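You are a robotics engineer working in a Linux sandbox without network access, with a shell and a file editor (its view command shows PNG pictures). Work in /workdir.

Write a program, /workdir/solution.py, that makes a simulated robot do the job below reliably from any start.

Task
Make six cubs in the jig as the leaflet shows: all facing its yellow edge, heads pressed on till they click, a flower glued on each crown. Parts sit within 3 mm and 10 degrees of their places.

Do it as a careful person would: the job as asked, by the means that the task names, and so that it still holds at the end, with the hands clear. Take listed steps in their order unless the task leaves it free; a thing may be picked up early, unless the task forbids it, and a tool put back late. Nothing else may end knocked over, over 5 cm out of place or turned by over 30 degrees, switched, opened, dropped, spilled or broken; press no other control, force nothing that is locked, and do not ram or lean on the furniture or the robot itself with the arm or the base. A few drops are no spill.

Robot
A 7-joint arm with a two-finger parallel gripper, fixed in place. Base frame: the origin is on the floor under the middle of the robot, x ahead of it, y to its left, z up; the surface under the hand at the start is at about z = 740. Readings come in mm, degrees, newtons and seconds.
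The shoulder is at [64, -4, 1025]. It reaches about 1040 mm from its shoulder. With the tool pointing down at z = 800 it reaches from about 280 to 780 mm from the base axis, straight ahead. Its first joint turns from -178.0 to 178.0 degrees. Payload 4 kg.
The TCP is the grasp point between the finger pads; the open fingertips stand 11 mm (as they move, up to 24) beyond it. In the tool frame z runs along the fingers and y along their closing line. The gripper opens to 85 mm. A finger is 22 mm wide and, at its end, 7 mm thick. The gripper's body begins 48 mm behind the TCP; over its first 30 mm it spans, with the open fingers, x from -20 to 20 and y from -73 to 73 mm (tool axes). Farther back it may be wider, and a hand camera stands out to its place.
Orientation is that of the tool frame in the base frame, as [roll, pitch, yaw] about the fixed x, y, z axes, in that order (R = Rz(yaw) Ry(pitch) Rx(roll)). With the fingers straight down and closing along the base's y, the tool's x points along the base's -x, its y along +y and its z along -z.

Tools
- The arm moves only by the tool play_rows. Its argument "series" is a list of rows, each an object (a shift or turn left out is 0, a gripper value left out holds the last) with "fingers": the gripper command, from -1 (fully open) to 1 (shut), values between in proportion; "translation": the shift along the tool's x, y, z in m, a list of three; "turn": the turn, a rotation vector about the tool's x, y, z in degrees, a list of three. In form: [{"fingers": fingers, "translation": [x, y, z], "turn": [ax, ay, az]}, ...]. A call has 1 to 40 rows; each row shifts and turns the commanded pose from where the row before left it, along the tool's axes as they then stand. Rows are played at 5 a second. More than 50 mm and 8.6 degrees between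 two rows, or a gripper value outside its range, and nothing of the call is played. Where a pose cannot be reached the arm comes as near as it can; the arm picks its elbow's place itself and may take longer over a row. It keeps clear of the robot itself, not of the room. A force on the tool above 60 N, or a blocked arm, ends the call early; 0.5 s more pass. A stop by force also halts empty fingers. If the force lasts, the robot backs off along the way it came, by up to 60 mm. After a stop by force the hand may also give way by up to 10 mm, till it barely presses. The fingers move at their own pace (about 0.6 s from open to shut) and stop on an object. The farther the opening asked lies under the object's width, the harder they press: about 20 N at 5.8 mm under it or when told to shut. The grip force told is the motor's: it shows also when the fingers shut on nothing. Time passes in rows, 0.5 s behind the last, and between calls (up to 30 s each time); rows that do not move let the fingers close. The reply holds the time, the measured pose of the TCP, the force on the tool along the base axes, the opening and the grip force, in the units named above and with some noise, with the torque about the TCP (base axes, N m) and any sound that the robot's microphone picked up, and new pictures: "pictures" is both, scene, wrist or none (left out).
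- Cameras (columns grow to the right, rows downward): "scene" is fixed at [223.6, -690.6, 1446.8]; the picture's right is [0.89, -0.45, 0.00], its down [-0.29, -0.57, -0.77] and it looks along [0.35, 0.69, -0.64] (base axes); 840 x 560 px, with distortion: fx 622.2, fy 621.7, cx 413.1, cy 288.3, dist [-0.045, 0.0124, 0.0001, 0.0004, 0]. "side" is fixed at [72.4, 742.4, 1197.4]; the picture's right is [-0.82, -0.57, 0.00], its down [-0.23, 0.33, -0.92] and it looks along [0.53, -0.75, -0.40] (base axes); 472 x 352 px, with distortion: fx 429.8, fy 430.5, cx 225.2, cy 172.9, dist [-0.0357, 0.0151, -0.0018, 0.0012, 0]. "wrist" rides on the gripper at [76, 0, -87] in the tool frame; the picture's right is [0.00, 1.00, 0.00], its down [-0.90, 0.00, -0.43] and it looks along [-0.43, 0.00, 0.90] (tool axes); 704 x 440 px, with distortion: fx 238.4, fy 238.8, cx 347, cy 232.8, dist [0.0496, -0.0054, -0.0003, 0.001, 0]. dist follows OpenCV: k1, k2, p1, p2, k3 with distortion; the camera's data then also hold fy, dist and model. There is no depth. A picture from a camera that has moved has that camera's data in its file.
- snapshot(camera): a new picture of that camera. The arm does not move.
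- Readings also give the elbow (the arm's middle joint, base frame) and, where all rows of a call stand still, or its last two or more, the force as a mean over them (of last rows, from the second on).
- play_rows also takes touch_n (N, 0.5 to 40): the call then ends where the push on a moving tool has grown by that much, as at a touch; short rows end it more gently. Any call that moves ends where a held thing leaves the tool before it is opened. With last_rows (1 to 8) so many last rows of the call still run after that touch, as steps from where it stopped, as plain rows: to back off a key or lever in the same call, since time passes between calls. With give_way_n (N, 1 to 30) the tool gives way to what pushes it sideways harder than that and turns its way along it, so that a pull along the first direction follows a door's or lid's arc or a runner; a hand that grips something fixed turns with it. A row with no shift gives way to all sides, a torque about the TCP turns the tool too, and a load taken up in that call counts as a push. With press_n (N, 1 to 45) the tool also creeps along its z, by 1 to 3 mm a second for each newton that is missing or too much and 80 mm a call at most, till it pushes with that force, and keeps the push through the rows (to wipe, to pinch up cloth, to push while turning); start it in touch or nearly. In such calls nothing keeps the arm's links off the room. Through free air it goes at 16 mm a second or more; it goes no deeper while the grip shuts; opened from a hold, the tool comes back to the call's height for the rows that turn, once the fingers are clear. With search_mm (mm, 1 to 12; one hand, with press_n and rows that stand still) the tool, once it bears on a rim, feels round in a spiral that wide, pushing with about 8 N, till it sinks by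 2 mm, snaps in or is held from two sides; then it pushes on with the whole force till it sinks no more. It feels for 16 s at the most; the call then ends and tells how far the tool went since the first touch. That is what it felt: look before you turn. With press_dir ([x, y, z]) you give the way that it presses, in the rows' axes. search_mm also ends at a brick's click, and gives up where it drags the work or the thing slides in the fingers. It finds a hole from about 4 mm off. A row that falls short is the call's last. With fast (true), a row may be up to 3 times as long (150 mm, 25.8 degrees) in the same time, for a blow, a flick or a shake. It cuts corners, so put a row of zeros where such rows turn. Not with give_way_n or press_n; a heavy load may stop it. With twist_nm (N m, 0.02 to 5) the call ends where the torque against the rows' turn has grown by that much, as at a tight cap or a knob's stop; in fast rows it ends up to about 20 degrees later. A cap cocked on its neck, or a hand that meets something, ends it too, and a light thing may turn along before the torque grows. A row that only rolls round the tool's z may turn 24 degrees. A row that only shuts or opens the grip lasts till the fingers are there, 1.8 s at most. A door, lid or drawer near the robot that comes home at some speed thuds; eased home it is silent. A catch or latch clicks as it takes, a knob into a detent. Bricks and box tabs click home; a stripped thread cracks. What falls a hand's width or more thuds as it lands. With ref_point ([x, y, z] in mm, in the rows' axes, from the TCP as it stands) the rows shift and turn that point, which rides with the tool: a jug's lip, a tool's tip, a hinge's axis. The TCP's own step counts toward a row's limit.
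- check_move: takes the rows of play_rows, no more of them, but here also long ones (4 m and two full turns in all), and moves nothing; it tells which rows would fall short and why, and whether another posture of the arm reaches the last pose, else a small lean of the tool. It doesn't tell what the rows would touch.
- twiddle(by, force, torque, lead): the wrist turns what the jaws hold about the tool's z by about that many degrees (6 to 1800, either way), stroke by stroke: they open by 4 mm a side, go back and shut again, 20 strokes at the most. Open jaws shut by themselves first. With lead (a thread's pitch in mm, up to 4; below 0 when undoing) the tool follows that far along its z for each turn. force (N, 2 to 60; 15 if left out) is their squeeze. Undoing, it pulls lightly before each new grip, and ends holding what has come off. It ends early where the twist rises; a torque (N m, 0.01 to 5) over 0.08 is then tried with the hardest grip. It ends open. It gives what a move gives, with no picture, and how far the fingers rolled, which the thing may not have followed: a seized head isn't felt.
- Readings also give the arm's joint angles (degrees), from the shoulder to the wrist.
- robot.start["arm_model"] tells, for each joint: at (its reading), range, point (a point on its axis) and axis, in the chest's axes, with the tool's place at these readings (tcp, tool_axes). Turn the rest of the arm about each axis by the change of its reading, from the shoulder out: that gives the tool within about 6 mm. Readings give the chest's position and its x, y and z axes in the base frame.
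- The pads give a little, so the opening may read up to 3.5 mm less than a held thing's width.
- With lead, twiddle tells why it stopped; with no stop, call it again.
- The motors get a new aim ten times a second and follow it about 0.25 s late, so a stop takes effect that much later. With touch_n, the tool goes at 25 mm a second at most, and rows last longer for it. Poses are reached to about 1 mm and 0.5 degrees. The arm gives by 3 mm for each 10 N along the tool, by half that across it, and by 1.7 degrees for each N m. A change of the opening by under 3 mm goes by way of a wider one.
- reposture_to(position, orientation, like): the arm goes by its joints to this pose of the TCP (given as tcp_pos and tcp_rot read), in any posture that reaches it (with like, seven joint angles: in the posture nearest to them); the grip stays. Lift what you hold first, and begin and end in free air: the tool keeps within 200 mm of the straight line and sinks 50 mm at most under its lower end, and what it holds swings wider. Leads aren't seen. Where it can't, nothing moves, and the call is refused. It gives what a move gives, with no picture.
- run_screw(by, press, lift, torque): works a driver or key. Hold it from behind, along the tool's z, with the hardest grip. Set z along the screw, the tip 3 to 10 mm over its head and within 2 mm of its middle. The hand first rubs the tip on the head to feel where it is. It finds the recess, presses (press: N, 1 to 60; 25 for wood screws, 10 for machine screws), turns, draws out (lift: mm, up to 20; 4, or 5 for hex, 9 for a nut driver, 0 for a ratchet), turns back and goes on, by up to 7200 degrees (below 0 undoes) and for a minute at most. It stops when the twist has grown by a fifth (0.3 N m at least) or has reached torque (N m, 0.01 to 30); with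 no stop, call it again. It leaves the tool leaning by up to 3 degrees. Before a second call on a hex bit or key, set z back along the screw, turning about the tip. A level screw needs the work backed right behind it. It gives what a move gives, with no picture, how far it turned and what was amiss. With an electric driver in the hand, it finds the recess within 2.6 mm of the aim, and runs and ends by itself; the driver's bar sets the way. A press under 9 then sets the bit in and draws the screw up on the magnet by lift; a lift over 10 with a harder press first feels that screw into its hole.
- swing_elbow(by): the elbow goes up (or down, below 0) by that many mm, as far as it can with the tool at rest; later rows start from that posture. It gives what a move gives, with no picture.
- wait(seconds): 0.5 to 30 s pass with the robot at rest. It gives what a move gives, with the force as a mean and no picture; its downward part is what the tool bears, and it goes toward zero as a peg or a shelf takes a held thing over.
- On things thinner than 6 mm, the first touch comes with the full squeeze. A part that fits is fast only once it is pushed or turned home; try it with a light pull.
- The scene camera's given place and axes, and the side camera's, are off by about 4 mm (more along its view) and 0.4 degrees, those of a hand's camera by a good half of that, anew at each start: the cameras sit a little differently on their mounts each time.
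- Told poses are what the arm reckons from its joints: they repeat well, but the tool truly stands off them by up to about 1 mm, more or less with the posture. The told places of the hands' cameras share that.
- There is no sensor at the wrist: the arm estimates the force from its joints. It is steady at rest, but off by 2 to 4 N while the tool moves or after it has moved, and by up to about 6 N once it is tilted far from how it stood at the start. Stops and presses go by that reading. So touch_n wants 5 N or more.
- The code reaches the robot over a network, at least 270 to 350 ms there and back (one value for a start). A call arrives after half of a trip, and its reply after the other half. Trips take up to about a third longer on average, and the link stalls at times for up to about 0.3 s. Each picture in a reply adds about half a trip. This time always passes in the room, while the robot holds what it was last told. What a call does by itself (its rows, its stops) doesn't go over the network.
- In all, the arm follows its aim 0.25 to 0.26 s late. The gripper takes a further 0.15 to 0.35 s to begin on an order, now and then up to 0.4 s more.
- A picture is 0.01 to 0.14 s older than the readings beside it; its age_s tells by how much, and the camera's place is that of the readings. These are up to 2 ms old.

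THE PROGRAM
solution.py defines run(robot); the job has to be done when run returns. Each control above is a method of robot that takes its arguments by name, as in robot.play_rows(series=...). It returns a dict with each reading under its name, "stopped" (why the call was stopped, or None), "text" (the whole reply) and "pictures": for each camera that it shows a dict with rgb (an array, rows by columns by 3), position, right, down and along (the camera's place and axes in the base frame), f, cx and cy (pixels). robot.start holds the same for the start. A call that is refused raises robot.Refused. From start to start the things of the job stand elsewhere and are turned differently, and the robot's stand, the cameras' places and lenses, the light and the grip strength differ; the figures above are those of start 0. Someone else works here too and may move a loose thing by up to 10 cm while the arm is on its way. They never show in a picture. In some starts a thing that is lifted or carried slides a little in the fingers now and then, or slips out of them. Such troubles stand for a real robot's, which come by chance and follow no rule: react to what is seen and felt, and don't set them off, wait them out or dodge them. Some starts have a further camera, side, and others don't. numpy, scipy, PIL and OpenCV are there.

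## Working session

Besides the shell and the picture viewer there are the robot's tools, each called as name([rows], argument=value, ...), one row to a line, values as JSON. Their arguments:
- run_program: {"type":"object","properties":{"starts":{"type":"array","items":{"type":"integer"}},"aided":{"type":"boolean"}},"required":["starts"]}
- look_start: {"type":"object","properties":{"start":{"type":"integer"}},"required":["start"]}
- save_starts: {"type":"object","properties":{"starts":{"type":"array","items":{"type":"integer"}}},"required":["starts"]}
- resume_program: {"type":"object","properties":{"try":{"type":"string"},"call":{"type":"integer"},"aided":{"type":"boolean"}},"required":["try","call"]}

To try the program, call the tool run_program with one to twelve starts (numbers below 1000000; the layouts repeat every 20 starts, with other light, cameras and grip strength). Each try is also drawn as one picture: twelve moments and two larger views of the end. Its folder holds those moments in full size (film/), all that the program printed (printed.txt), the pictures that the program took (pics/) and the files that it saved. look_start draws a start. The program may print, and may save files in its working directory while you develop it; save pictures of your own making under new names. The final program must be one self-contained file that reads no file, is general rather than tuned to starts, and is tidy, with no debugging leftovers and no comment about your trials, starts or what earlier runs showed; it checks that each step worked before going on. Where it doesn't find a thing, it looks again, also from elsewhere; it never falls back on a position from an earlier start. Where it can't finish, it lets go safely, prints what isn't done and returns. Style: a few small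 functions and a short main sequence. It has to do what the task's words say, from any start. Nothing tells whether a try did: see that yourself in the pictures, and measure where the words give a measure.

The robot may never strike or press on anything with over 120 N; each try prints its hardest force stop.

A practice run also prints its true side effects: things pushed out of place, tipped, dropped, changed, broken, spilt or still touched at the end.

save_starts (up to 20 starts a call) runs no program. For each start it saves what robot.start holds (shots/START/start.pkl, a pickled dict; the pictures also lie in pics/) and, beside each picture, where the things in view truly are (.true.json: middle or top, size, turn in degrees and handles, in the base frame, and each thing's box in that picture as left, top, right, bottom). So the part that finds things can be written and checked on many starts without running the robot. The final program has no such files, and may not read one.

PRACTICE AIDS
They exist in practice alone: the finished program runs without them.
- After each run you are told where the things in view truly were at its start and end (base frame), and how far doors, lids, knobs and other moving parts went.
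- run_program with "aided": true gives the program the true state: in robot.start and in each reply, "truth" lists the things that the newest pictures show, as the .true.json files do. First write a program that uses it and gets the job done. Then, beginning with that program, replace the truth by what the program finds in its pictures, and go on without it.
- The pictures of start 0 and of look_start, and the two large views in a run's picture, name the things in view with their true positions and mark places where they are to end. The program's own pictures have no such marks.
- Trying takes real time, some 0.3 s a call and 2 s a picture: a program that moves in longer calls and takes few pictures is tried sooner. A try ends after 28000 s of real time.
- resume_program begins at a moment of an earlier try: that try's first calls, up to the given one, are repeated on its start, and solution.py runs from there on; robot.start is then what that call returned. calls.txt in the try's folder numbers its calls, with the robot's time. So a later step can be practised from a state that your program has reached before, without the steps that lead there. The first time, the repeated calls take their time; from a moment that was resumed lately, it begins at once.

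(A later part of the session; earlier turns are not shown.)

run_program(starts=[2,3,4,5], aided=true)

```text
start 2: the program ran to its end; ended at 445 s after 168 calls; force stops 0; side effects: none; picture: runs/015_start2/film.png
truly, at the start (base frame, mm): large cub body middle [716.0, 315.0, 755.0], turned -99.0 degrees; large flower middle [646.0, -29.0, 744.0], turned -81.0 degrees; large cub body middle [487.0, 239.0, 755.0], turned 114.0 degrees; large flower middle [648.0, -84.0, 744.0], turned 145.0 degrees; large cub body middle [604.0, 301.0, 759.0], turned -126.0 degrees; large flower middle [417.0, 7.0, 744.0], turned 56.0 degrees; large cub body middle [433.0, 270.0, 755.0], turned -42.0 degrees; large flower middle [694.0, 29.0, 748.0], turned 90.0 degrees; large cub body middle [481.0, 137.0, 755.0], turned 139.0 degrees; large flower middle [783.0, 58.0, 744.0], turned -175.0 degrees; large cub body middle [725.0, 158.0, 755.0], turned 179.0 degrees; large flower middle [485.0, -90.0, 744.0], turned -51.0 degrees; large cub head middle [420.0, -151.0, 754.0], turned -169.0 degrees; large cub head middle [471.0, -280.0, 754.0], turned -43.0 degrees; large cub head middle [491.0, -460.0, 754.0], turned 0.0 degrees; large cub head middle [608.0, -235.0, 758.0], turned 103.0 degrees
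truly, at the end (base frame, mm): large cub body middle [716.0, 315.0, 755.0], turned -99.0 degrees; large flower middle [646.0, -29.0, 744.0], turned -81.0 degrees; large cub body middle [487.0, 239.0, 755.0], turned 114.0 degrees; large flower middle [648.0, -84.0, 744.0], turned 145.0 degrees; large cub body middle [543.0, -10.0, 769.0], turned -90.0 degrees; large flower middle [544.0, -10.0, 809.0], turned 55.0 degrees; large cub body middle [433.0, 270.0, 755.0], turned -42.0 degrees; large flower middle [694.0, 29.0, 748.0], turned 90.0 degrees; large cub body middle [605.0, 54.0, 769.0], turned -90.0 degrees; large flower middle [783.0, 58.0, 744.0], turned -175.0 degrees; large cub body middle [725.0, 158.0, 755.0], turned 179.0 degrees; large flower middle [606.0, 54.0, 809.0], turned -18.0 degrees; large cub head middle [604.0, 54.0, 791.0], turned -90.0 degrees; large cub head middle [471.0, -280.0, 754.0], turned -43.0 degrees; large cub head middle [491.0, -460.0, 754.0], turned 0.0 degrees; large cub head middle [608.0, -235.0, 758.0], turned 103.0 degrees
100: the fingers missed the flower
calls 168 time 445.2 real 395

start 3: the program ran to its end; ended at 416 s after 153 calls; force stops 0; side effects: none; picture: runs/015_start3/film.png
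truly, at the start (base frame, mm): large cub body middle [549.0, 292.0, 759.0], turned -32.0 degrees; large flower middle [738.0, 225.0, 744.0], turned -31.0 degrees; large cub body middle [763.0, 294.0, 755.0], turned -112.0 degrees; large flower middle [651.0, 66.0, 744.0], turned -132.0 degrees; large cub body middle [386.0, 416.0, 755.0], turned 164.0 degrees; large flower middle [448.0, -46.0, 744.0], turned -158.0 degrees; large cub body middle [652.0, 302.0, 759.0], turned 3.0 degrees; large flower middle [550.0, 164.0, 744.0], turned -160.0 degrees; large cub body middle [591.0, 445.0, 755.0], turned -118.0 degrees; large flower middle [363.0, 96.0, 744.0], turned -27.0 degrees; large cub body middle [662.0, 367.0, 759.0], turned -86.0 degrees; large flower middle [417.0, -5.0, 744.0], turned 102.0 degrees; large cub head middle [620.0, -227.0, 758.0], turned 68.0 degrees; large cub head middle [405.0, -254.0, 754.0], turned 83.0 degrees; large cub head middle [608.0, -377.0, 754.0], turned 9.0 degrees; large cub head middle [669.0, -292.0, 758.0], turned 164.0 degrees
truly, at the end (base frame, mm): large cub body middle [549.0, 292.0, 759.0], turned -32.0 degrees; large flower middle [738.0, 225.0, 744.0], turned -31.0 degrees; large cub body middle [763.0, 294.0, 755.0], turned -112.0 degrees; large flower middle [606.0, 104.0, 809.0], turned -162.0 degrees; large cub body middle [543.0, 40.0, 769.0], turned -89.0 degrees; large flower middle [448.0, -46.0, 744.0], turned -158.0 degrees; large cub body middle [652.0, 302.0, 759.0], turned 3.0 degrees; large flower middle [550.0, 164.0, 744.0], turned -160.0 degrees; large cub body middle [605.0, 105.0, 769.0], turned -90.0 degrees; large flower middle [545.0, 40.0, 809.0], turned -18.0 degrees; large cub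 body middle [662.0, 367.0, 759.0], turned -86.0 degrees; large flower middle [417.0, -5.0, 744.0], turned 102.0 degrees; large cub head middle [620.0, -227.0, 758.0], turned 68.0 degrees; large cub head middle [405.0, -254.0, 754.0], turned 83.0 degrees; large cub head middle [542.0, 40.0, 791.0], turned -90.0 degrees; large cub head middle [669.0, -292.0, 758.0], turned 164.0 degrees
calls 153 time 415.9 real 366

start 4: the program ran to its end; ended at 543 s after 205 calls; force stops 0; side effects: none; picture: runs/015_start4/film.png
truly, at the start (base frame, mm): large cub body middle [767.0, 139.0, 755.0], turned -148.0 degrees; large flower middle [458.0, 103.0, 744.0], turned -167.0 degrees; large cub body middle [401.0, -86.0, 755.0], turned -36.0 degrees; large flower middle [459.0, -285.0, 744.0], turned -122.0 degrees; large cub body middle [559.0, 221.0, 759.0], turned -24.0 degrees; large flower middle [735.0, -107.0, 748.0], turned 60.0 degrees; large cub body middle [664.0, 324.0, 755.0], turned 144.0 degrees; large flower middle [455.0, -89.0, 744.0], turned -164.0 degrees; large cub body middle [469.0, 24.0, 755.0], turned 160.0 degrees; large flower middle [779.0, -435.0, 744.0], turned -2.0 degrees; large cub body middle [584.0, 108.0, 759.0], turned -165.0 degrees; large flower middle [742.0, 62.0, 744.0], turned 3.0 degrees; large cub head middle [400.0, -312.0, 754.0], turned -146.0 degrees; large cub head middle [635.0, -366.0, 758.0], turned 132.0 degrees; large cub head middle [676.0, -512.0, 754.0], turned -71.0 degrees; large cub head middle [642.0, -304.0, 758.0], turned -86.0 degrees
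truly, at the end (base frame, mm): large cub body middle [605.0, -46.0, 769.0], turned -90.0 degrees; large flower middle [606.0, -46.0, 809.0], turned -162.0 degrees; large cub body middle [401.0, -86.0, 755.0], turned -36.0 degrees; large flower middle [459.0, -285.0, 744.0], turned -122.0 degrees; large cub body middle [559.0, 221.0, 759.0], turned -24.0 degrees; large flower middle [735.0, -107.0, 748.0], turned 60.0 degrees; large cub body middle [543.0, -109.0, 769.0], turned -89.0 degrees; large flower middle [544.0, -109.0, 809.0], turned -162.0 degrees; large cub body middle [469.0, 24.0, 755.0], turned 160.0 degrees; large flower middle [944.0, -522.0, 744.0], turned 126.0 degrees; large cub body middle [584.0, 108.0, 759.0], turned -165.0 degrees; large flower middle [742.0, 62.0, 744.0], turned 3.0 degrees; large cub head middle [400.0, -312.0, 754.0], turned -146.0 degrees; large cub head middle [542.0, -109.0, 791.0], turned -88.0 degrees; large cub head middle [676.0, -512.0, 754.0], turned -71.0 degrees; large cub head middle [605.0, -46.0, 791.0], turned -89.0 degrees
84: the fingers missed the flower
91: the fingers missed the flower
156: the flower did not stick
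169: the bottle is not in the fingers as it was
calls 205 time 543.0 real 467

start 5: the program ran to its end; ended at 654 s after 254 calls; force stops 0; side effects: none; picture: runs/015_start5/film.png
truly, at the start (base frame, mm): large cub body middle [470.0, 279.0, 755.0], turned -51.0 degrees; large flower middle [791.0, 251.0, 744.0], turned -78.0 degrees; large cub body middle [456.0, 165.0, 755.0], turned -96.0 degrees; large flower middle [650.0, 120.0, 744.0], turned 7.0 degrees; large cub body middle [752.0, 391.0, 755.0], turned -13.0 degrees; large flower middle [511.0, 218.0, 744.0], turned -55.0 degrees; large cub body middle [609.0, 224.0, 755.0], turned 152.0 degrees; large flower middle [658.0, -28.0, 744.0], turned -54.0 degrees; large cub body middle [611.0, 377.0, 759.0], turned 145.0 degrees; large flower middle [720.0, 174.0, 748.0], turned 13.0 degrees; large cub body middle [775.0, 470.0, 755.0], turned 174.0 degrees; large flower middle [687.0, 221.0, 744.0], turned 52.0 degrees; large cub head middle [551.0, -361.0, 754.0], turned 142.0 degrees; large cub head middle [612.0, -192.0, 758.0], turned 17.0 degrees; large cub head middle [547.0, -106.0, 758.0], turned 39.0 degrees; large cub head middle [624.0, -376.0, 754.0], turned -11.0 degrees
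truly, at the end (base frame, mm): large cub body middle [470.0, 279.0, 755.0], turned -51.0 degrees; large flower middle [791.0, 251.0, 744.0], turned -78.0 degrees; large cub body middle [543.0, 90.0, 769.0], turned -90.0 degrees; large flower middle [650.0, 120.0, 744.0], turned 7.0 degrees; large cub body middle [605.0, 154.0, 769.0], turned -90.0 degrees; large flower middle [543.0, 90.0, 809.0], turned -162.0 degrees; large cub body middle [609.0, 224.0, 755.0], turned 152.0 degrees; large flower middle [607.0, 154.0, 809.0], turned -90.0 degrees; large cub body middle [611.0, 377.0, 759.0], turned 145.0 degrees; large flower middle [726.0, 189.0, 748.0], turned 26.0 degrees; large cub body middle [452.0, 597.0, 750.0], turned -45.0 degrees; large flower middle [687.0, 221.0, 744.0], turned 52.0 degrees; large cub head middle [604.0, 154.0, 791.0], turned -89.0 degrees; large cub head middle [612.0, -192.0, 758.0], turned 17.0 degrees; large cub head middle [547.0, -106.0, 758.0], turned 39.0 degrees; large cub head middle [543.0, 90.0, 791.0], turned -91.0 degrees
20: the fingers missed the body
29: stopped in row 6: the held thing left the tool; the commanded pose is 
47: the fingers missed the body
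130: the fingers missed the flower
138: stopped in row 3: the held thing left the tool; the commanded pose is 
180: the flower did not stick
216: the flower did not stick
calls 254 time 653.2 real 562
```

```bash
cd /workdir/runs/015_start5; cut -c1-260 dbg.txt | sed -n '/^15 /,/^58 /p'
```

```text
15 t64 look<find_stand<get_bearings n19 [ 600.5 -107.8  971.5] [-180.  -10.  -10.] F [-0.  1.  0.] w 85.1 0.2 q [-29, 32, -30, 81, 19, 60, -13]  
    fit find_stand glue [ 756.2 -115.7  740.2] yaw -12.1 lean 0.0 share 0.41 
16 t69 look<examine<find n17 [746.6 453.  900.5] [180. -25.  31.] F [0. 1. 0.] w 85.1 0.0 q [27, 66, -31, 30, 33, 62, -12]  
    fit examine body [774.8 469.4 757.1] yaw 84.5 lean 0.0 share 0.72 | true [775.0, 470.0, 755.0] yaw 84 tilt 0 err [-0.1  0.5  2.1] 1
    choose_grip [(array([766.2, 464.3, 789.7]), np.float64(30.5), 36), np.False_]
17 t73 look<take<fetch n4 [738.3 447.9 835.4] [180. -36.  31.] F [0. 0. 2.] w 23.6 0.1 q [21, 62, -30, 61, 53, 31, -37]  
    fit take body [775.  469.5 756.8] yaw 84.4 lean 0.0 share 0.53 | true [775.0, 470.0, 755.0] yaw 84 tilt 0 err [0.1 0.6 1.8] 0
18 t74 take<fetch<add_body n1 [750.2 455.  816.9] [180. -36.  31.] F [-0. -1.  1.] w 23.6 0.1 q [22, 65, -30, 57, 53, 31, -35]  
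19 t76 feel<take<fetch n4 [766.8 465.1 791. ] [180. -36.  31.] F [-0.  0.  2.] w 23.6 0.0 q [23, 70, -30, 50, 52, 32, -33]  
20 t78 grip<take<fetch n1 [766.6 464.9 791.4] [180. -36.  31.] F [-1.  0.  2.] w 0.0 23.7 q [23, 70, -30, 50, 52, 32, -33]  
  SETBACK the fingers missed the body
21 t79 grip<recover n1 [766.6 464.9 791.4] [180. -36.  31.] F [-1.  0.  2.] w 10.1 0.0 q [23, 70, -30, 50, 52, 32, -33]  
22 t81 recover n4 [765.9 464.  932.3] [180. -36.  31.] F [-1. -1.  0.] w 10.1 0.0 q [22, 62, -38, 43, 47, 47, -24]  
23 t83 look<examine<find n4 [747.5 453.3 901. ] [-180.  -25.   31.] F [-0. -0.  0.] w 85.1 0.1 q [25, 68, -40, 29, 43, 64, -14]  
    fit examine body [783.2 475.1 757.1] yaw 83.1 lean 0.0 share 0.66 | true [783.0, 475.0, 755.0] yaw 83 tilt 0 err [0.3 1.2 2.1] 0
    choose_grip [(array([776.4, 467.8, 789.7]), np.float64(47.1), 36), np.False_]
24 t87 look<take<fetch n9 [754.5 444.5 835.6] [-180.  -36.   47.] F [ 0. -0.  2.] w 24.5 0.1 q [12, 68, -44, 54, 46, 34, -4]  
    fit take body [783.2 475.2 756. ] yaw 83.2 lean 0.0 share 0.54 | true [783.0, 475.0, 755.0] yaw 83 tilt 0 err [0.4 1.3 1. ] 0
25 t88 take<fetch<add_body n1 [763.5 453.5 816.4] [180. -36.  47.] F [-0.  1.  0.] w 24.5 0.0 q [14, 71, -44, 50, 46, 35, -3]  
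26 t90 feel<take<fetch n4 [776.6 468.3 790.7] [180. -36.  47.] F [0. 0. 0.] w 24.5 0.0 q [16, 75, -44, 43, 45, 36, 0]  
27 t92 grip<take<fetch n1 [776.5 468.1 790.3] [180. -36.  48.] F [-1.  1.  2.] w 8.5 28.8 q [16, 76, -44, 43, 45, 36, 0]  
28 t94 take<fetch<add_body n3 [776.5 467.7 815.5] [180. -36.  48.] F [-2.  0.  1.] w 8.5 28.6 q [16, 74, -45, 43, 44, 38, 0]  
29 t96 set_down<fetch<add_body n21 [746.4 438.3 932.8] [-180.  -37.   37.] F [-2.  2.  1.] w 0.0 20.4 q [17, 56, -34, 55, 37, 39, -13] stopped in row 6: the held thing left the tool; the commanded pose is now the measured one {'stopped in row 6': 'the held thi
  SETBACK stopped in row 6: the held thing left the tool; the commanded pose is now the measured one
30 t97 grip<recover n1 [746.7 438.  930.3] [-180.  -36.   37.] F [-0.  0.  2.] w 10.1 0.1 q [17, 56, -34, 55, 37, 39, -13]  
31 t98 recover n1 [746.7 438.  930.5] [-180.  -36.   37.] F [-0.  1.  2.] w 10.1 0.0 q [17, 56, -34, 55, 37, 39, -13]  
32 t103 look<examine<find n15 [400.4 142.9 910.7] [180. -10.  20.] F [0. 1. 2.] w 84.8 0.1 q [-7, 16, -37, 120, 19, 37, -22]  
    fit examine body [456.3 165.  757.1] yaw 173.8 lean 0.0 share 0.67 | true [456.0, 165.0, 755.0] yaw 174 tilt 0 err [-0.7  0.2  2.1] -0
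    choose_grip [(array([456.3, 165. , 787.8]), np.float64(17.8), 0), np.True_]
33 t106 look<take<add_body n7 [457.2 163.6 842.4] [180.   0.  18.] F [-0. -0.  1.] w 24.5 0.1 q [0, 35, -32, 105, 25, 46, -27]  
    fit take body [456.3 165.  756.1] yaw 174.1 lean 0.0 share 0.44 | true [456.0, 165.0, 755.0] yaw 174 tilt 0 err [-0.8  0.1  1.1] 0
34 t108 take<add_body n1 [456.9 164.2 818.1] [180.   0.  19.] F [-0. -0.  0.] w 24.5 0.0 q [2, 38, -30, 106, 27, 42, -28]  
35 t110 feel<take<add_body n4 [457.2 163.5 786.2] [180.   0.  19.] F [-1. -1.  1.] w 24.5 0.0 q [3, 41, -27, 108, 29, 38, -30]  
36 t111 grip<take<add_body n1 [457.3 163.7 786.7] [180.   0.  19.] F [-1.  1.  2.] w 8.8 28.9 q [3, 41, -27, 108, 29, 38, -30]  
37 t113 take<add_body n3 [457.  163.7 811.1] [180.   0.  18.] F [-0.  1. -1.] w 8.8 29.1 q [2, 38, -29, 107, 27, 41, -28]  
38 t116 look<carry<add_body n11 [544.9  89.5 824.5] [180.   1.  25.] F [ 1. -0.  0.] w 8.8 28.9 q [-8, 44, -32, 93, 28, 51, -9]  
    fit carry body [544.6  89.5 794. ] yaw -179.2 lean 0.4 share 0.30 | true [543.0, 89.0, 793.0] yaw -180 tilt 0 err [0.5 0.4 1. ] 1
39 t117 add_body n1 [545.2  89.5 812.2] [180.   0.  24.] F [-0.  0.  0.] w 8.8 28.7 q [-8, 45, -31, 93, 29, 50, -10]  
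40 t119 feel<add_body n2 [545.5  89.6 800.9] [180.   0.  24.] F [-1.  2.  1.] w 8.8 28.8 q [-8, 46, -30, 94, 29, 48, -10] STOP {'stopped in row 2': "the force on the tool changed by as much as was asked; the commanded pose now lies on the row's line, as far al
41 t120 grip<let_go<add_body n1 [544.9  88.8 800.9] [180.   0.  24.] F [-0.  1.  0.] w 19.6 0.1 q [-8, 46, -30, 94, 29, 48, -10]  
42 t122 look<let_go<add_body n5 [545.4  89.4 840.7] [180.   0.  24.] F [-0.  2.  0.] w 19.6 0.1 q [-9, 42, -32, 92, 26, 53, -8]  
    fit check body [543.3  89.8 769.1] yaw -179.8 lean 0.0 share 0.51 | true [543.0, 89.0, 769.0] yaw -180 tilt 0 err [-0.8  0.8  0.1] 0
43 t126 look<examine<find n13 [696.9 365.5 911.9] [-180.  -10.   28.] F [0. 0. 2.] w 85.1 0.1 q [23, 63, -29, 31, 27, 79, -10]  
    fit examine body [752.2 392.6 757.1] yaw -103.4 lean 0.0 share 0.70 | true [752.0, 391.0, 755.0] yaw -103 tilt 0 err [-0.1  0.5  2.1] -0
    choose_grip [(array([747.5, 390.1, 790.2]), np.float64(28.6), 23), np.False_]
44 t130 look<take<fetch n7 [728.4 379.  841. ] [-180.  -23.   28.] F [1. 0. 1.] w 24.5 0.1 q [18, 61, -29, 54, 35, 48, -19]  
    fit take body [752.1 392.5 755.7] yaw -103.5 lean 0.0 share 0.60 | true [752.0, 391.0, 755.0] yaw -103 tilt 0 err [-0.1  0.5  0.7] -1
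45 t131 take<fetch<add_body n1 [735.5 383.  818.7] [-180.  -23.   28.] F [0. 2. 1.] w 24.5 0.1 q [19, 64, -29, 52, 35, 47, -18]  
46 t134 feel<take<fetch n4 [746.7 389.9 789.1] [-180.  -23.   28.] F [0. 0. 2.] w 24.5 0.0 q [20, 68, -28, 48, 35, 46, -17]  
47 t135 grip<take<fetch n1 [746.8 389.8 789.5] [-180.  -23.   28.] F [0. 0. 2.] w 0.0 21.6 q [20, 68, -28, 48, 35, 46, -18]  
  SETBACK the fingers missed the body
48 t137 grip<recover n1 [746.8 389.8 789.5] [-180.  -23.   28.] F [0. 1. 2.] w 9.5 0.2 q [20, 68, -28, 48, 35, 46, -18]  
49 t138 recover n4 [746.4 389.4 930.9] [-180.  -23.   28.] F [-1. -0.  1.] w 9.5 0.1 q [20, 60, -32, 37, 32, 63, -12]  
50 t142 look<examine<find n6 [698.7 364.1 911.3] [-180.  -10.   28.] F [-0.  1.  1.] w 84.8 0.1 q [22, 63, -31, 31, 29, 79, -11]  
    fit examine body [726.  349.6 757.1] yaw -102.7 lean 0.0 share 0.48 | true [726.0, 348.0, 755.0] yaw -103 tilt 0 err [-0.2  0.6  2.1] 0
51 t144 look<examine<find n6 [671.6 322.9 911.5] [-180.  -10.   26.] F [-0.  0. -0.] w 84.8 0.1 q [15, 55, -33, 49, 30, 70, -16]  
    fit examine body [726.1 349.4 757.1] yaw -102.6 lean 0.0 share 0.70 | true [726.0, 348.0, 755.0] yaw -103 tilt 0 err [-0.1  0.4  2.1] 0
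    choose_grip [(array([723.7, 348.4, 789.9]), np.float64(23.4), 16), np.False_]
52 t148 look<take<fetch n6 [709.4 341.5 843.2] [-180.  -16.   23.] F [-1. -0.  1.] w 24.5 0.1 q [17, 60, -29, 52, 32, 57, -20]  
    fit take body [726.1 349.4 755.9] yaw -102.8 lean 0.0 share 0.56 | true [726.0, 348.0, 755.0] yaw -103 tilt 0 err [-0.1  0.3  0.9] 0
53 t149 take<fetch<add_body n1 [715.5 343.9 819.5] [-180.  -16.   23.] F [-0.  1. -1.] w 24.5 0.1 q [17, 63, -30, 51, 34, 56, -21]  
54 t151 feel<take<fetch n4 [723.2 347.7 788.2] [-180.  -16.   23.] F [-1.  0.  1.] w 24.5 0.1 q [17, 66, -29, 49, 35, 54, -21]  
55 t153 grip<take<fetch n1 [723.3 347.5 788.7] [-180.  -16.   23.] F [-1.  0.  2.] w 8.8 29.2 q [17, 66, -29, 49, 35, 54, -21]  
56 t154 take<fetch<add_body n3 [722.9 348.2 814.5] [-180.  -16.   23.] F [1. 2. 0.] w 8.8 28.3 q [18, 64, -30, 48, 34, 56, -20]  
57 t159 set_down<fetch<add_body n18 [421.9  93.5 807.9] [-180.  -16.  -68.] F [-1.  1.  0.] w 8.8 28.8 q [25, 32, -2, 119, 31, 34, -122]  
58 t161 feel<set_down<fetch n3 [422.2  94.5 788.5] [-180.  -16.  -68.] F [-0.  0.  2.] w 8.8 28.4 q [26, 34, -1, 120, 33, 30, -125] STOP {'stopped in row 3': "the force on the tool changed by as much as was asked; the commanded pose now lies on the row's line,
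```

```bash
cd /workdir/runs/015_start4; cut -c1-230 dbg.txt | sed -n '/^78 /,/^96 /p'; cat printed.txt | tail -20 | cut -c1-300
```

```text
78 t217 grip<let_go<add_head n1 [603.9 -44.4 805.9] [-180.   -0.  -90.] F [ 1.  2. -1.] w 45.5 0.1 q [-6, 46, -2, 83, 2, 49, -87]  
79 t218 look<let_go<add_head n4 [604.  -44.4 843.1] [-180.   -0.  -90.] F [-1.  0.  0.] w 45.5 0.0 q [-5, 43, -2, 82, 2, 54, -87]  
    fit check head [605.4 -45.4 790.7] yaw -179.6 lean 0.0 share 0.65 | true [605.0, -46.0, 791.0] yaw -180 tilt 0 err [-0.7  0.6 -0.3] 0
80 t223 look<examine<find n14 [ 741.5 -410.9  903.3] [180. -20. -29.] F [ 1. -2.  0.] w 85.1 0.1 q [-34, 64, -13, 30, 13, 66, -1]  
    fit examine flower [ 778.6 -433.7  745.7] yaw 51.0 lean 0.0 share 0.81 | true [779.0, -435.0, 744.0] yaw -92 tilt 0 err [-0.4  1.3  1.7] -1
    choose_grip [(array([ 771.3, -430.9,  769.4]), np.float64(-21.0), 30), np.False_]
81 t225 look<take<fetch n4 [ 746.5 -420.1  818.4] [180. -30. -21.] F [ 0. -2.  1.] w 30.4 0.0 q [-45, 65, -31, 53, 33, 37, -3]  
    fit take flower [ 778.6 -433.9  745.7] yaw 53.0 lean 0.0 share 0.64 | true [779.0, -435.0, 744.0] yaw -92 tilt 0 err [-0.4  1.1  1.7] 1
82 t227 take<fetch<add_flower n1 [ 756.4 -425.4  798.1] [180. -30. -19.] F [ 2. -2.  0.] w 30.4 0.1 q [-45, 69, -32, 49, 32, 38, 0]  
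83 t229 feel<take<fetch n4 [ 771.9 -430.   769.7] [180. -30. -19.] F [3. 0. 3.] w 30.4 0.0 q [-43, 73, -32, 44, 32, 38, 1]  
84 t231 grip<take<fetch n1 [ 771.5 -430.7  770.3] [180. -30. -19.] F [ 2. -2.  2.] w 0.0 23.3 q [-43, 73, -32, 44, 32, 38, 1]  
  SETBACK the fingers missed the flower
85 t232 grip<recover n1 [ 771.5 -430.6  769.8] [180. -30. -19.] F [ 2. -2.  1.] w 10.1 0.1 q [-43, 73, -32, 44, 32, 38, 1]  
86 t234 recover n4 [ 771.3 -430.   931.8] [180. -30. -19.] F [ 2. -2.  0.] w 10.1 0.1 q [-42, 64, -34, 33, 27, 57, 5]  
87 t237 look<examine<find n6 [ 742.7 -411.9  902.5] [180. -20. -29.] F [1. 0. 2.] w 85.1 0.0 q [-38, 66, -31, 29, 31, 68, -6]  
    fit examine flower [ 787.6 -437.7  745.7] yaw -17.5 lean 0.0 share 0.81 | true [788.0, -439.0, 744.0] yaw -91 tilt 0 err [-0.4  1.3  1.7] 1
    choose_grip [(array([ 777.6, -437.8,  769.1]), np.float64(0.5), 36), np.False_]
88 t241 look<take<fetch n11 [ 745.9 -436.5  814.2] [180. -36.   1.] F [ 1. -1.  1.] w 30.4 0.1 q [-55, 72, -45, 48, 26, 39, 33]  
    fit take flower [ 787.7 -437.8  746. ] yaw -18.9 lean 0.0 share 0.66 | true [788.0, -439.0, 744.0] yaw -91 tilt 0 err [-0.3  1.2  2. ] 0
89 t242 take<fetch<add_flower n1 [ 759.7 -436.2  796.9] [180. -36.  -0.] F [ 3. -2.  1.] w 30.4 0.0 q [-53, 75, -46, 46, 28, 39, 31]  
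90 t244 feel<take<fetch n4 [ 778.5 -436.3  769.9] [180. -36.  -0.] F [ 1. -1.  1.] w 30.4 0.1 q [-50, 79, -45, 39, 28, 40, 32]  
91 t246 grip<take<fetch n1 [ 778.4 -436.4  770.5] [180. -36.  -1.] F [ 2. -1.  1.] w 0.0 22.3 q [-50, 78, -45, 40, 28, 39, 32]  
  SETBACK the fingers missed the flower
92 t247 grip<recover n1 [ 778.3 -436.4  770.1] [180. -36.  -1.] F [ 1. -1.  1.] w 10.1 0.1 q [-50, 79, -45, 40, 28, 39, 32]  
93 t249 recover n4 [ 777.8 -435.4  930.7] [180. -36.  -1.] F [ 2. -1.  0.] w 10.1 0.0 q [-48, 68, -45, 31, 24, 56, 30]  
94 t252 look<examine<find n8 [ 759.8 -420.9  899.2] [180. -25. -29.] F [ 2. -0.  2.] w 84.8 0.0 q [-38, 65, -30, 33, 31, 59, -7]  
95 t257 look<examine<find n16 [395.2 -75.9 910.3] [180. -10. -11.] F [ 2.  0. -1.] w 84.8 0.2 q [-55, 15, -50, 125, 22, 36, -20]  
    fit examine flower [453.5 -88.7 745.7] yaw 32.9 lean 0.0 share 0.77 | true [455.0, -89.0, 744.0] yaw 106 tilt 0 err [-1.5  0.3  1.7] -1
    choose_grip [(array([453.5, -88.7, 767.1]), np.float64(-21.1), 0), np.True_]
96 t260 take_bottle<dab<add_flower n11 [ 685.2 -296.4 1006. ] [-180.  -15.  -23.] F [ 2. -1. -2.] w 59.9 0.1 q [-38, 49, -37, 47, 30, 75, -11]  
84: the fingers missed the flower
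91: the fingers missed the flower
156: the flower did not stick
169: the bottle is not in the fingers as it was
calls 205 time 543.0 real 467
```

```bash
cd /workdir/runs/015_start5; sed -i "s/{'stopped in row.*//" dbg.txt; cut -c1-200 dbg.txt | sed -n '/^111 /,/^222 /p' | grep -v "grip<recover\|grip<let_go"
```

```text
111 t296 look<take<add_flower n6 [510.3 221.8 822.6] [180.   0.  89.] F [-0.  0.  1.] w 30.1 0.1 q [22, 40, -5, 92, 5, 47, 58]  
    fit take flower [511.  218.7 745.1] yaw 71.2 lean 0.0 share 0.70 | true [511.0, 218.0, 744.0] yaw -145 tilt 0 err [0.  0.7 1.1] 0
112 t298 take<add_flower n1 [510.9 222.  798.5] [-180.    0.   89.] F [-1.  0.  1.] w 30.1 0.1 q [22, 42, -5, 93, 5, 44, 58]  
113 t300 feel<take<add_flower n4 [511.2 221.5 766.2] [-180.    0.   89.] F [-0.  1.  1.] w 30.1 0.0 q [22, 46, -5, 94, 6, 40, 58]  
114 t301 grip<take<add_flower n1 [511.1 221.5 766.3] [-180.    0.   89.] F [0. 1. 1.] w 19.6 28.5 q [22, 46, -5, 94, 6, 40, 58]  
115 t303 take<add_flower n3 [511.2 221.7 791.4] [-180.    0.   89.] F [-1.  1.  1.] w 19.6 29.0 q [22, 43, -6, 93, 6, 43, 58]  
116 t308 look<carry<add_flower n22 [545.9  89.3 855.3] [-180.    0.  -18.] F [-1.  1.  0.] w 19.6 29.0 q [21, 37, 18, 93, -14, 51, -16]  
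    fit carry flower [543.   90.5 834.2] yaw -36.1 lean 0.1 share 0.63 | true [543.0, 90.0, 833.0] yaw 108 tilt 1 err [0.  0.5 1.2] -0
117 t309 add_flower n1 [546.6  88.3 838.3] [-180.    0.  -18.] F [-1.  0.  2.] w 19.6 29.0 q [21, 38, 17, 94, -14, 49, -15]  
118 t311 feel<add_flower n2 [546.   88.8 831.1] [-180.    0.  -18.] F [-1. -0.  2.] w 19.6 29.4 q [21, 39, 17, 94, -14, 48, -15] STOP 
119 t312 add_flower n1 [546.5  88.9 830.9] [-180.    0.  -18.] F [-2. -1.  6.] w 19.6 28.4 q [21, 39, 17, 94, -14, 48, -15]  
120 t320 wait<add_flower n0 [547.2  88.7 831.1] [-180.    0.  -18.] F [-1. -0.  5.] w 19.6 29.1 q [21, 39, 17, 94, -14, 48, -15]  
121 t322 look<add_flower n3 [546.9  88.7 831.2] [-180.    0.  -18.] F [-1.  0.  2.] w 19.6 28.7 q [21, 39, 17, 94, -14, 48, -15]  
    fit add_flower head [544.6  90.2 790.3] yaw 178.9 lean 0.0 share 0.50 | true [543.0, 90.0, 791.0] yaw 179 tilt 0 err [ 0.5  0.3 -0.7] -0
122 t323 look<add_flower n3 [546.2  88.7 834.4] [-180.    0.  -18.] F [-1.  1.  0.] w 19.6 29.3 q [21, 38, 17, 94, -14, 49, -15]  
    fit add_flower head [544.6  90.2 795. ] yaw 178.9 lean 0.0 share 0.43 | true [543.0, 90.0, 794.0] yaw 179 tilt 0 err [0.5 0.3 1. ] -0
123 t325 feel<add_flower n1 [546.4  88.9 831.2] [-180.    0.  -18.] F [ 0. -0.  1.] w 19.6 28.4 q [21, 39, 17, 94, -14, 48, -15] STOP 
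125 t328 look<let_go<add_flower n5 [546.5  88.7 870.8] [-180.    0.  -18.] F [-1.  1.  1.] w 30.4 0.1 q [21, 35, 18, 92, -13, 54, -16]  
    fit check flower [543.   90.9 809.5] yaw -36.4 lean 0.0 share 0.66 | true [543.0, 90.0, 809.0] yaw 108 tilt 1 err [-0.   0.9  0.5] -0
126 t331 look<examine<find n10 [662.1 160.2 910.8] [-180.  -10.   14.] F [-1.  1.  2.] w 85.1 0.1 q [20, 41, 9, 71, -8, 57, 4]  
    fit examine flower [719.3 174.2 746.1] yaw 66.2 lean 0.0 share 0.81 | true [720.0, 174.0, 748.0] yaw -77 tilt 0 err [-0.7  0.2 -1.9] -1
    choose_grip [(array([710.5, 167.8, 769.8]), np.float64(36.2), 30), np.False_]
127 t335 look<take<fetch n10 [687.7 151.7 817.1] [180. -30.  36.] F [0. 1. 1.] w 30.4 0.0 q [-2, 46, -14, 93, -16, 15, 45]  
    fit take flower [719.7 174.5 746.9] yaw 67.3 lean 0.0 share 0.59 | true [720.0, 174.0, 748.0] yaw -77 tilt 0 err [-0.3  0.5 -1.1] 0
128 t336 take<fetch<add_flower n1 [698.4 159.3 798.2] [180. -30.  37.] F [0. 0. 2.] w 30.4 0.0 q [-1, 49, -14, 90, -15, 15, 46]  
129 t338 feel<take<fetch n4 [710.5 168.1 770.1] [180. -30.  37.] F [-1.  2.  2.] w 30.4 0.1 q [0, 53, -14, 88, -15, 13, 46]  
130 t340 grip<take<fetch n1 [711.6 167.1 772.6] [180. -30.  37.] F [-0. -0.  4.] w 0.0 19.0 q [0, 53, -14, 87, -15, 13, 46]  
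  SETBACK the fingers missed the flower
132 t343 recover n4 [710.6 167.9 929.8] [180. -30.  37.] F [0. 0. 0.] w 10.1 0.0 q [2, 38, -9, 81, -13, 34, 38]  
133 t346 look<examine<find n8 [660.8 160.1 910.5] [180. -10.  14.] F [-0.  1.  1.] w 85.1 0.0 q [19, 41, 9, 71, -7, 57, 3]  
    fit examine flower [728.  181.  746.1] yaw 0.3 lean 0.0 share 0.80 | true [728.0, 180.0, 748.0] yaw -72 tilt 0 err [-0.   1.  -1.9] 0
    choose_grip [(array([721.7, 175.2, 769.6]), np.float64(42.3), 16), np.False_]
134 t350 look<take<fetch n10 [710.4 164.9 822.4] [-180.  -16.   42.] F [-2.  0.  0.] w 30.4 0.0 q [9, 51, -2, 70, -9, 44, 38]  
    fit take flower [727.9 180.8 746.8] yaw -0.2 lean 0.0 share 0.64 | true [728.0, 180.0, 748.0] yaw -72 tilt 0 err [-0.1  0.8 -1.2] -0
135 t351 take<fetch<add_flower n1 [715.1 168.9 801.2] [180. -16.  42.] F [-1. -0.  0.] w 30.4 0.0 q [9, 54, -2, 69, -9, 42, 37]  
136 t354 feel<take<fetch n4 [721.  175.5 769.8] [-180.  -16.   42.] F [-1.  1.  2.] w 30.4 0.0 q [10, 57, -2, 68, -9, 40, 37] STOP 
137 t355 grip<take<fetch n1 [722.3 175.9 773.8] [180. -16.  42.] F [-2.  0.  4.] w 18.0 28.7 q [9, 57, -2, 68, -9, 40, 37]  
138 t356 take<fetch<add_flower n3 [722.  175.1 780.4] [180. -16.  42.] F [-2.  0.  2.] w 0.0 20.5 q [9, 56, -2, 68, -9, 41, 37] stopped in row 3: the held thing left the tool; the commanded pose is no
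  SETBACK stopped in row 3: the held thing left the tool; the commanded pose is now the measured one
140 t360 recover n4 [720.8 174.4 929.4] [180. -16.  42.] F [-0.  0.  0.] w 10.1 0.1 q [10, 46, -1, 59, -8, 60, 33]  
141 t363 look<examine<find n10 [597.8 -26.2 911.2] [180. -10.  -2.] F [-1. -0.  1.] w 85.1 0.1 q [5, 31, 12, 91, -9, 48, 8]  
    fit examine flower [657.5 -27.4 746.1] yaw 0.4 lean 0.0 share 0.76 | true [658.0, -28.0, 744.0] yaw -144 tilt 0 err [-0.5  0.6  2.1] 0
    choose_grip [(array([663.4, -25.5, 769.1]), np.float64(18.4), 10), np.False_]
142 t367 look<take<fetch n10 [671.7 -22.8 822.6] [-180.   10.   18.] F [-0.  1.  1.] w 30.1 0.1 q [2, 60, 9, 48, -5, 81, 22]  
    fit take flower [657.6 -27.4 744.6] yaw -0.2 lean 0.0 share 0.56 | true [658.0, -28.0, 744.0] yaw -144 tilt 0 err [-0.4  0.6  0.6] -0
143 t368 take<fetch<add_flower n1 [667.7 -24.1 798.6] [-180.   10.   18.] F [-1.  1. -0.] w 30.1 0.0 q [2, 61, 9, 51, -5, 77, 22]  
144 t370 feel<take<fetch n4 [662.  -25.7 766.9] [-180.   10.   18.] F [0. 0. 0.] w 30.1 0.1 q [2, 63, 9, 54, -5, 72, 22]  
145 t372 grip<take<fetch n1 [662.  -25.8 766.9] [-180.   10.   18.] F [-0.  1.  0.] w 19.6 29.1 q [2, 63, 9, 54, -5, 72, 22]  
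146 t373 take<fetch<add_flower n3 [662.4 -26.1 791.8] [-180.   10.   18.] F [-0.  1. -0.] w 19.6 29.0 q [2, 61, 9, 53, -5, 75, 22]  
147 t377 set_down<fetch<add_flower n14 [426.6  92.5 786.4] [-180.   11.   12.] F [-1.  1.  0.] w 19.6 28.7 q [18, 38, 7, 108, -6, 44, 5]  
148 t379 feel<set_down<fetch n3 [427.1  92.5 766.7] [-180.   11.   12.] F [-0.  0.  2.] w 19.6 28.7 q [18, 41, 6, 108, -7, 41, 5] STOP 
150 t382 look<let_go<set_down n5 [434.6  93.7 806. ] [-180.   10.   12.] F [-1.  0.  0.] w 30.4 0.0 q [18, 36, 7, 106, -6, 47, 4]  
151 t385 look<examine<find n9 [366.   79.3 911.3] [-180.  -10.   12.] F [-1.  1.  1.] w 85.1 0.0 q [21, 6, 7, 130, -1, 34, -1]  
    fit examine flower [422.4  92.5 746.1] yaw -5.6 lean 0.0 share 0.75 | true [423.0, 92.0, 744.0] yaw -150 tilt 0 err [-0.6  0.5  2.1] 0
    choose_grip [(array([422.4,  92.5, 767.5]), np.float64(12.4), 0), np.True_]
152 t389 take_bottle<dab<add_flower n11 [ 675.   -99.8 1005.7] [-180.  -15.   -8.] F [-0.  0.  2.] w 59.9 0.1 q [0, 34, 18, 69, -12, 63, 9]  
153 t397 reposture<take_bottle<dab n0 [ 675.4  -98.3 1005.5] [180.  27. 168.] F [-0. -0.  0.] w 59.9 0.1 q [-35, 34, -44, 84, 39, 47, 147]  
154 t399 look<take_bottle<dab n7 [ 726.4 -109.5  902.2] [180.  27. 168.] F [-0. -0.  2.] w 59.9 0.0 q [-29, 45, -38, 81, 48, 39, 141]  
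    fit take_bottle glue [ 756.1 -115.9  740.3] yaw -12.1 lean 0.0 share 0.37 
155 t402 feel<take_bottle<dab n6 [ 750.8 -114.5  853.5] [180.  27. 168.] F [-0.  1.  2.] w 59.9 0.1 q [-27, 51, -34, 78, 51, 36, 140]  
156 t404 grip<take_bottle<dab n1 [ 750.9 -114.6  854.1] [180.  27. 168.] F [-0.  0.  2.] w 36.4 15.8 q [-27, 51, -34, 78, 51, 36, 140]  
157 t406 take_bottle<dab<add_flower n9 [ 750.4 -114.4  944.3] [180.  27. 168.] F [-1.  1.  0.] w 36.4 15.9 q [-29, 46, -40, 72, 44, 47, 147]  
    fit bottle_in_hand glue [ 757.8 -117.4  828.2] yaw -12.0 lean 1.2 share 0.45 
158 t410 look<dab<add_flower n11 [598.4 156.3 937.7] [-180.   27.  179.] F [-1.  0.  1.] w 36.4 15.2 q [-4, 30, -37, 101, 51, 39, 116]  
    fit bottle_in_hand glue [606.2 154.3 822.1] yaw -0.7 lean 1.6 share 0.45 
159 t411 dab<add_flower n1 [597.6 157.  906.3] [-180.   27.  179.] F [-1. -0.  1.] w 36.4 16.0 q [-1, 32, -34, 103, 56, 35, 111]  
160 t412 feel<dab<add_flower n1 [597.8 156.4 896.8] [-180.   27.  179.] F [-1.  1.  2.] w 36.4 15.7 q [0, 33, -33, 104, 57, 34, 109]  
161 t414 dab<add_flower n4 [597.7 156.5 897.1] [-180.   27.  179.] F [-1.  1.  0.] w 36.4 16.0 q [0, 33, -33, 104, 57, 34, 109]  
162 t417 look<dab<add_flower n11 [ 749.3 -115.9  946.2] [179.  26. 167.] F [-1.  0.  0.] w 36.4 16.2 q [-29, 47, -41, 71, 42, 48, 150]  
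    fit bottle_in_hand glue [ 755.8 -116.7  830.6] yaw -12.2 lean 0.3 share 0.46 
163 t419 dab<add_flower n2 [ 749.5 -114.9  901.7] [178.  26. 167.] F [-1.  1.  2.] w 36.4 16.1 q [-29, 49, -39, 74, 45, 43, 147]  
164 t421 feel<dab<add_flower n5 [ 750.3 -115.5  856.2] [178.  26. 167.] F [2. 1. 2.] w 36.4 15.6 q [-28, 52, -35, 77, 47, 37, 144]  
165 t423 grip<dab<add_flower n1 [ 749.8 -115.4  855.8] [178.  26. 167.] F [-0.  1.  2.] w 59.9 0.0 q [-28, 52, -35, 77, 47, 37, 144]  
166 t425 dab<add_flower n4 [ 675.8 -103.4 1009.5] [178.  26. 167.] F [ 0. -1. -0.] w 59.9 0.0 q [-36, 35, -46, 81, 37, 50, 150]  
167 t434 reposture<add_flower n0 [ 422.6   92.8 1000. ] [180.  -0.  12.] F [-0.  0.  1.] w 59.9 0.0 q [-7, 13, -26, 101, 6, 66, -9]  
168 t436 look<take<add_flower n6 [421.6  92.9 822.2] [180.  -0.  12.] F [-1. -0.  1.] w 30.1 0.0 q [-1, 30, -21, 117, 18, 35, -20]  
    fit take flower [422.4  92.6 744.1] yaw -5.3 lean 0.0 share 0.72 | true [423.0, 92.0, 744.0] yaw -150 tilt 0 err [-0.6  0.6  0.1] 1
169 t437 take<add_flower n1 [422.6  92.8 797.6] [180.   0.  12.] F [0. 1. 1.] w 30.1 0.0 q [0, 33, -18, 118, 20, 30, -22]  
170 t439 feel<take<add_flower n4 [421.7  92.5 765.5] [180.   0.  12.] F [ 1.  1. -0.] w 30.1 0.1 q [3, 37, -15, 120, 23, 25, -24]  
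171 t440 grip<take<add_flower n1 [421.8  92.5 766. ] [180.  -0.  12.] F [-0.  0. -0.] w 19.6 28.8 q [3, 37, -15, 120, 23, 25, -24]  
172 t442 take<add_flower n3 [422.1  92.5 790.5] [180.  -0.  12.] F [-0.  1. -0.] w 19.6 28.7 q [1, 34, -18, 119, 21, 29, -22]  
173 t445 look<carry<add_flower n13 [605.5 155.2 856.7] [180.   0. -18.] F [-0.  1.  1.] w 19.6 28.5 q [7, 45, -15, 75, 13, 60, -43]  
    fit carry flower [605.5 155.6 834.8] yaw -36.2 lean 0.2 share 0.62 | true [606.0, 155.0, 835.0] yaw -180 tilt 0 err [-0.5  0.6 -0.2] -0
174 t447 add_flower n1 [605.5 154.7 839.3] [180.   0. -18.] F [-2.  1.  0.] w 19.6 28.4 q [7, 47, -15, 76, 13, 58, -43]  
175 t448 feel<add_flower n2 [606.1 154.7 831.1] [180.   0. -18.] F [-2.  1.  1.] w 19.6 28.7 q [7, 47, -15, 76, 13, 57, -43] STOP 
176 t450 add_flower n1 [606.4 154.8 831. ] [180.  -0. -18.] F [-2.  0.  4.] w 19.6 28.5 q [7, 47, -15, 76, 13, 57, -43]  
177 t458 wait<add_flower n0 [606.6 154.9 830.9] [180.  -0. -18.] F [-2.  1.  5.] w 19.6 28.1 q [7, 47, -15, 76, 13, 57, -43]  
178 t459 look<add_flower n3 [605.7 154.2 831.2] [-180.   -0.  -18.] F [1. 2. 1.] w 19.6 29.0 q [7, 47, -15, 77, 13, 56, -42]  
    fit add_flower head [606.5 154.8 790.8] yaw -179.5 lean 0.0 share 0.52 | true [605.0, 154.0, 791.0] yaw -178 tilt 0 err [ 0.4  0.7 -0.2] -1
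179 t461 look<add_flower n3 [605.6 154.3 835.5] [-180.   -0.  -18.] F [-1.  1. -0.] w 19.6 28.2 q [7, 47, -15, 77, 13, 57, -42]  
    fit add_flower head [606.5 154.8 790.5] yaw -179.5 lean 0.0 share 0.51 | true [605.0, 154.0, 791.0] yaw -178 tilt 0 err [ 0.4  0.7 -0.5] -1
180 t463 feel<add_flower n1 [605.7 154.  831.2] [-180.   -0.  -18.] F [-0.  1.  1.] w 19.6 29.1 q [7, 47, -15, 77, 13, 56, -42] STOP 
  SETBACK the flower did not stick
181 t466 set_down<recover n12 [423.9  92.3 786.1] [180.  -0.  12.] F [-0.  0.  1.] w 19.6 28.6 q [1, 35, -18, 119, 22, 28, -23]  
182 t468 feel<set_down<recover n3 [423.4  92.4 765.9] [180.   0.  12.] F [0. 1. 2.] w 19.6 29.1 q [2, 37, -15, 119, 23, 25, -24] STOP 
184 t472 look<let_go<set_down n4 [423.6  92.1 805.9] [180.   0.  12.] F [-1.  1.  0.] w 30.4 0.0 q [0, 32, -19, 118, 20, 32, -21]  
186 t475 recover n3 [423.5  92.1 930.5] [180.  -0.  12.] F [-1.  0.  1.] w 40.3 0.1 q [-6, 19, -26, 109, 10, 54, -12]  
187 t478 look<examine<find n6 [366.2  79.3 911. ] [-180.  -10.   12.] F [-1. -0.  2.] w 85.1 0.0 q [-10, 7, -27, 129, 7, 34, -10]  
    fit examine flower [424.5  92.5 746.1] yaw -5.0 lean 0.0 share 0.84 | true [425.0, 92.0, 744.0] yaw -149 tilt 0 err [-0.5  0.5  2.1] -0
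    choose_grip [(array([424.5,  92.5, 767.5]), np.float64(13.0), 0), np.True_]
188 t481 take_bottle<dab<add_flower n11 [ 675.4  -99.7 1006. ] [180. -15.  -8.] F [-1.  1.  1.] w 60.5 0.2 q [-17, 35, -15, 67, 10, 63, -5]  
189 t490 reposture<take_bottle<dab n0 [ 675.1  -98.1 1005.2] [-180.   27.  168.] F [-1. -0.  1.] w 60.5 0.0 q [-38, 36, -51, 83, 45, 50, 143]  
190 t492 look<take_bottle<dab n7 [ 726.3 -110.2  903.4] [-180.   27.  168.] F [-1. -0.  1.] w 60.5 0.1 q [-31, 47, -43, 81, 53, 42, 139]  
    fit take_bottle glue [ 755.1 -115.9  740.4] yaw -12.1 lean 0.0 share 0.40 
191 t495 feel<take_bottle<dab n6 [ 750.1 -114.2  854.3] [-180.   27.  168.] F [-1.  0.  3.] w 60.5 0.0 q [-29, 53, -39, 78, 56, 38, 137]  
192 t497 grip<take_bottle<dab n1 [ 749.7 -114.4  854.3] [-180.   27.  168.] F [-1.  1.  2.] w 36.4 15.9 q [-29, 53, -39, 78, 56, 38, 137]  
193 t500 take_bottle<dab<add_flower n9 [ 750.1 -114.3  944.1] [-180.   27.  168.] F [-0.  1.  0.] w 36.4 16.2 q [-31, 48, -45, 72, 49, 49, 145]  
    fit bottle_in_hand glue [ 757.8 -117.2  828.2] yaw -12.0 lean 1.0 share 0.43 
194 t503 look<dab<add_flower n11 [598.2 156.1 937.8] [180.  27. 179.] F [-1.  1.  2.] w 36.4 15.9 q [-8, 32, -44, 101, 56, 41, 112]  
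    fit bottle_in_hand glue [606.7 155.4 822. ] yaw -0.9 lean 1.4 share 0.43 
195 t504 dab<add_flower n1 [597.8 156.5 907.5] [180.  27. 179.] F [-2.  0.  1.] w 36.4 16.0 q [-6, 34, -41, 104, 61, 38, 107]  
196 t506 feel<dab<add_flower n1 [598.2 156.1 897.9] [180.  27. 179.] F [-1. -1.  2.] w 36.4 16.3 q [-5, 35, -39, 104, 63, 36, 105]  
197 t507 dab<add_flower n4 [598.2 156.  897.5] [180.  27. 179.] F [-1.  0.  2.] w 36.4 16.4 q [-5, 35, -39, 104, 63, 36, 105]  
198 t510 look<dab<add_flower n11 [ 748.9 -115.1  946.4] [179.  26. 168.] F [-1.  0. -0.] w 36.4 16.1 q [-31, 48, -46, 70, 47, 51, 147]  
    fit bottle_in_hand glue [ 755.1 -116.2  830.5] yaw -12.2 lean 0.3 share 0.43 
199 t512 dab<add_flower n2 [ 748.7 -114.9  902. ] [179.  26. 168.] F [-1.  2.  2.] w 36.4 15.8 q [-31, 51, -45, 74, 51, 46, 143]  
200 t514 feel<dab<add_flower n5 [ 749.7 -114.7  856.5] [179.  26. 168.] F [ 2. -1.  2.] w 36.4 16.1 q [-30, 54, -42, 76, 54, 41, 140]  
201 t516 grip<dab<add_flower n1 [ 748.9 -115.4  856.6] [179.  26. 168.] F [-0.  1.  2.] w 59.9 0.0 q [-30, 54, -42, 76, 54, 41, 140]  
202 t518 dab<add_flower n4 [ 676.3 -102.3 1009.7] [179.  26. 168.] F [-2.  1.  2.] w 59.9 0.1 q [-38, 37, -52, 81, 43, 53, 146]  
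203 t526 reposture<add_flower n0 [ 424.6   92.7 1000.1] [-180.    0.   13.] F [-1.  1.  0.] w 59.9 0.1 q [-8, 14, -27, 100, 7, 66, -8]  
204 t528 look<take<add_flower n6 [424.4  92.8 822.4] [-180.    0.   13.] F [-1.  1.  1.] w 30.1 0.1 q [-2, 30, -21, 117, 19, 35, -19]  
    fit take flower [424.5  92.5 744.5] yaw -5.5 lean 0.0 share 0.69 | true [425.0, 92.0, 744.0] yaw -149 tilt 0 err [-0.5  0.5  0.5] -1
205 t530 take<add_flower n1 [424.   92.7 797.8] [-180.    0.   13.] F [ 0. -0.  1.] w 30.1 0.1 q [0, 33, -19, 118, 21, 31, -21]  
206 t532 feel<take<add_flower n4 [423.7  92.2 765.2] [-180.    0.   13.] F [-0.  2.  1.] w 30.1 0.1 q [2, 38, -16, 119, 23, 25, -23]  
207 t534 grip<take<add_flower n1 [424.5  92.6 765.6] [-180.    0.   13.] F [-0.  1.  1.] w 19.6 29.0 q [2, 38, -16, 119, 23, 25, -23]  
208 t535 take<add_flower n3 [424.6  92.6 791. ] [-180.    0.   13.] F [-1.  0.  0.] w 19.6 28.7 q [0, 34, -18, 118, 21, 29, -22]  
209 t539 look<carry<add_flower n13 [606.1 155.3 855.6] [180.   0. -18.] F [-2.  1.  0.] w 19.6 28.7 q [7, 46, -15, 75, 12, 60, -42]  
    fit carry flower [606.7 155.6 834.5] yaw -36.0 lean 0.2 share 0.66 | true [607.0, 155.0, 834.0] yaw 179 tilt 0 err [-0.3  0.6  0.5] 1
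210 t540 add_flower n1 [605.5 154.5 837.9] [180.   0. -18.] F [-2.  2.  1.] w 19.6 28.8 q [7, 47, -14, 76, 12, 58, -42]  
211 t542 feel<add_flower n2 [606.1 154.7 831. ] [180.   0. -18.] F [-1.  0.  1.] w 19.6 28.7 q [8, 47, -14, 76, 12, 57, -42] STOP 
212 t543 add_flower n1 [606.3 154.8 830.9] [180.   0. -18.] F [-2. -0.  5.] w 19.6 29.0 q [8, 47, -14, 76, 12, 57, -42]  
213 t551 wait<add_flower n0 [606.5 154.9 830.8] [-180.    0.  -18.] F [-1. -0.  6.] w 19.6 28.6 q [8, 47, -14, 76, 12, 57, -42]  
214 t552 look<add_flower n3 [604.8 154.7 830.6] [-180.   -0.  -18.] F [0. 1. 4.] w 19.6 29.3 q [8, 47, -14, 77, 12, 56, -42]  
    fit add_flower head [605.9 154.6 791. ] yaw -179.5 lean 0.0 share 0.45 | true [604.0, 154.0, 791.0] yaw -179 tilt 0 err [0.8 0.6 0. ] -0
215 t554 look<add_flower n3 [604.3 154.6 833.8] [-180.    0.  -18.] F [0. 1. 0.] w 19.6 29.2 q [8, 47, -14, 76, 12, 57, -42]  
    fit add_flower head [605.9 154.6 791.5] yaw -179.5 lean 0.0 share 0.47 | true [604.0, 154.0, 791.0] yaw -179 tilt 0 err [0.8 0.6 0.5] -0
216 t556 feel<add_flower n1 [604.5 154.8 830.9] [-180.    0.  -18.] F [-1.  1.  1.] w 19.6 29.2 q [8, 47, -14, 77, 12, 57, -42] STOP 
  SETBACK the flower did not stick
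217 t560 set_down<recover n12 [424.9  90.6 783.6] [-180.   -0.   12.] F [-2.  0.  1.] w 19.6 28.5 q [1, 35, -17, 119, 21, 27, -21]  
218 t562 feel<set_down<recover n3 [424.4  90.9 765.5] [-180.   -0.   12.] F [-1.  2.  2.] w 19.6 28.2 q [2, 37, -15, 120, 22, 24, -22] STOP 
220 t565 look<let_go<set_down n5 [424.6  90.5 805.8] [-180.   -0.   12.] F [-1.  0.  0.] w 30.4 0.0 q [0, 32, -18, 118, 19, 31, -20]  
222 t568 recover n3 [425.3  90.9 929.7] [-180.   -1.   12.] F [-1.  0.  0.] w 40.3 0.1 q [-5, 18, -25, 109, 9, 53, -11]  
```

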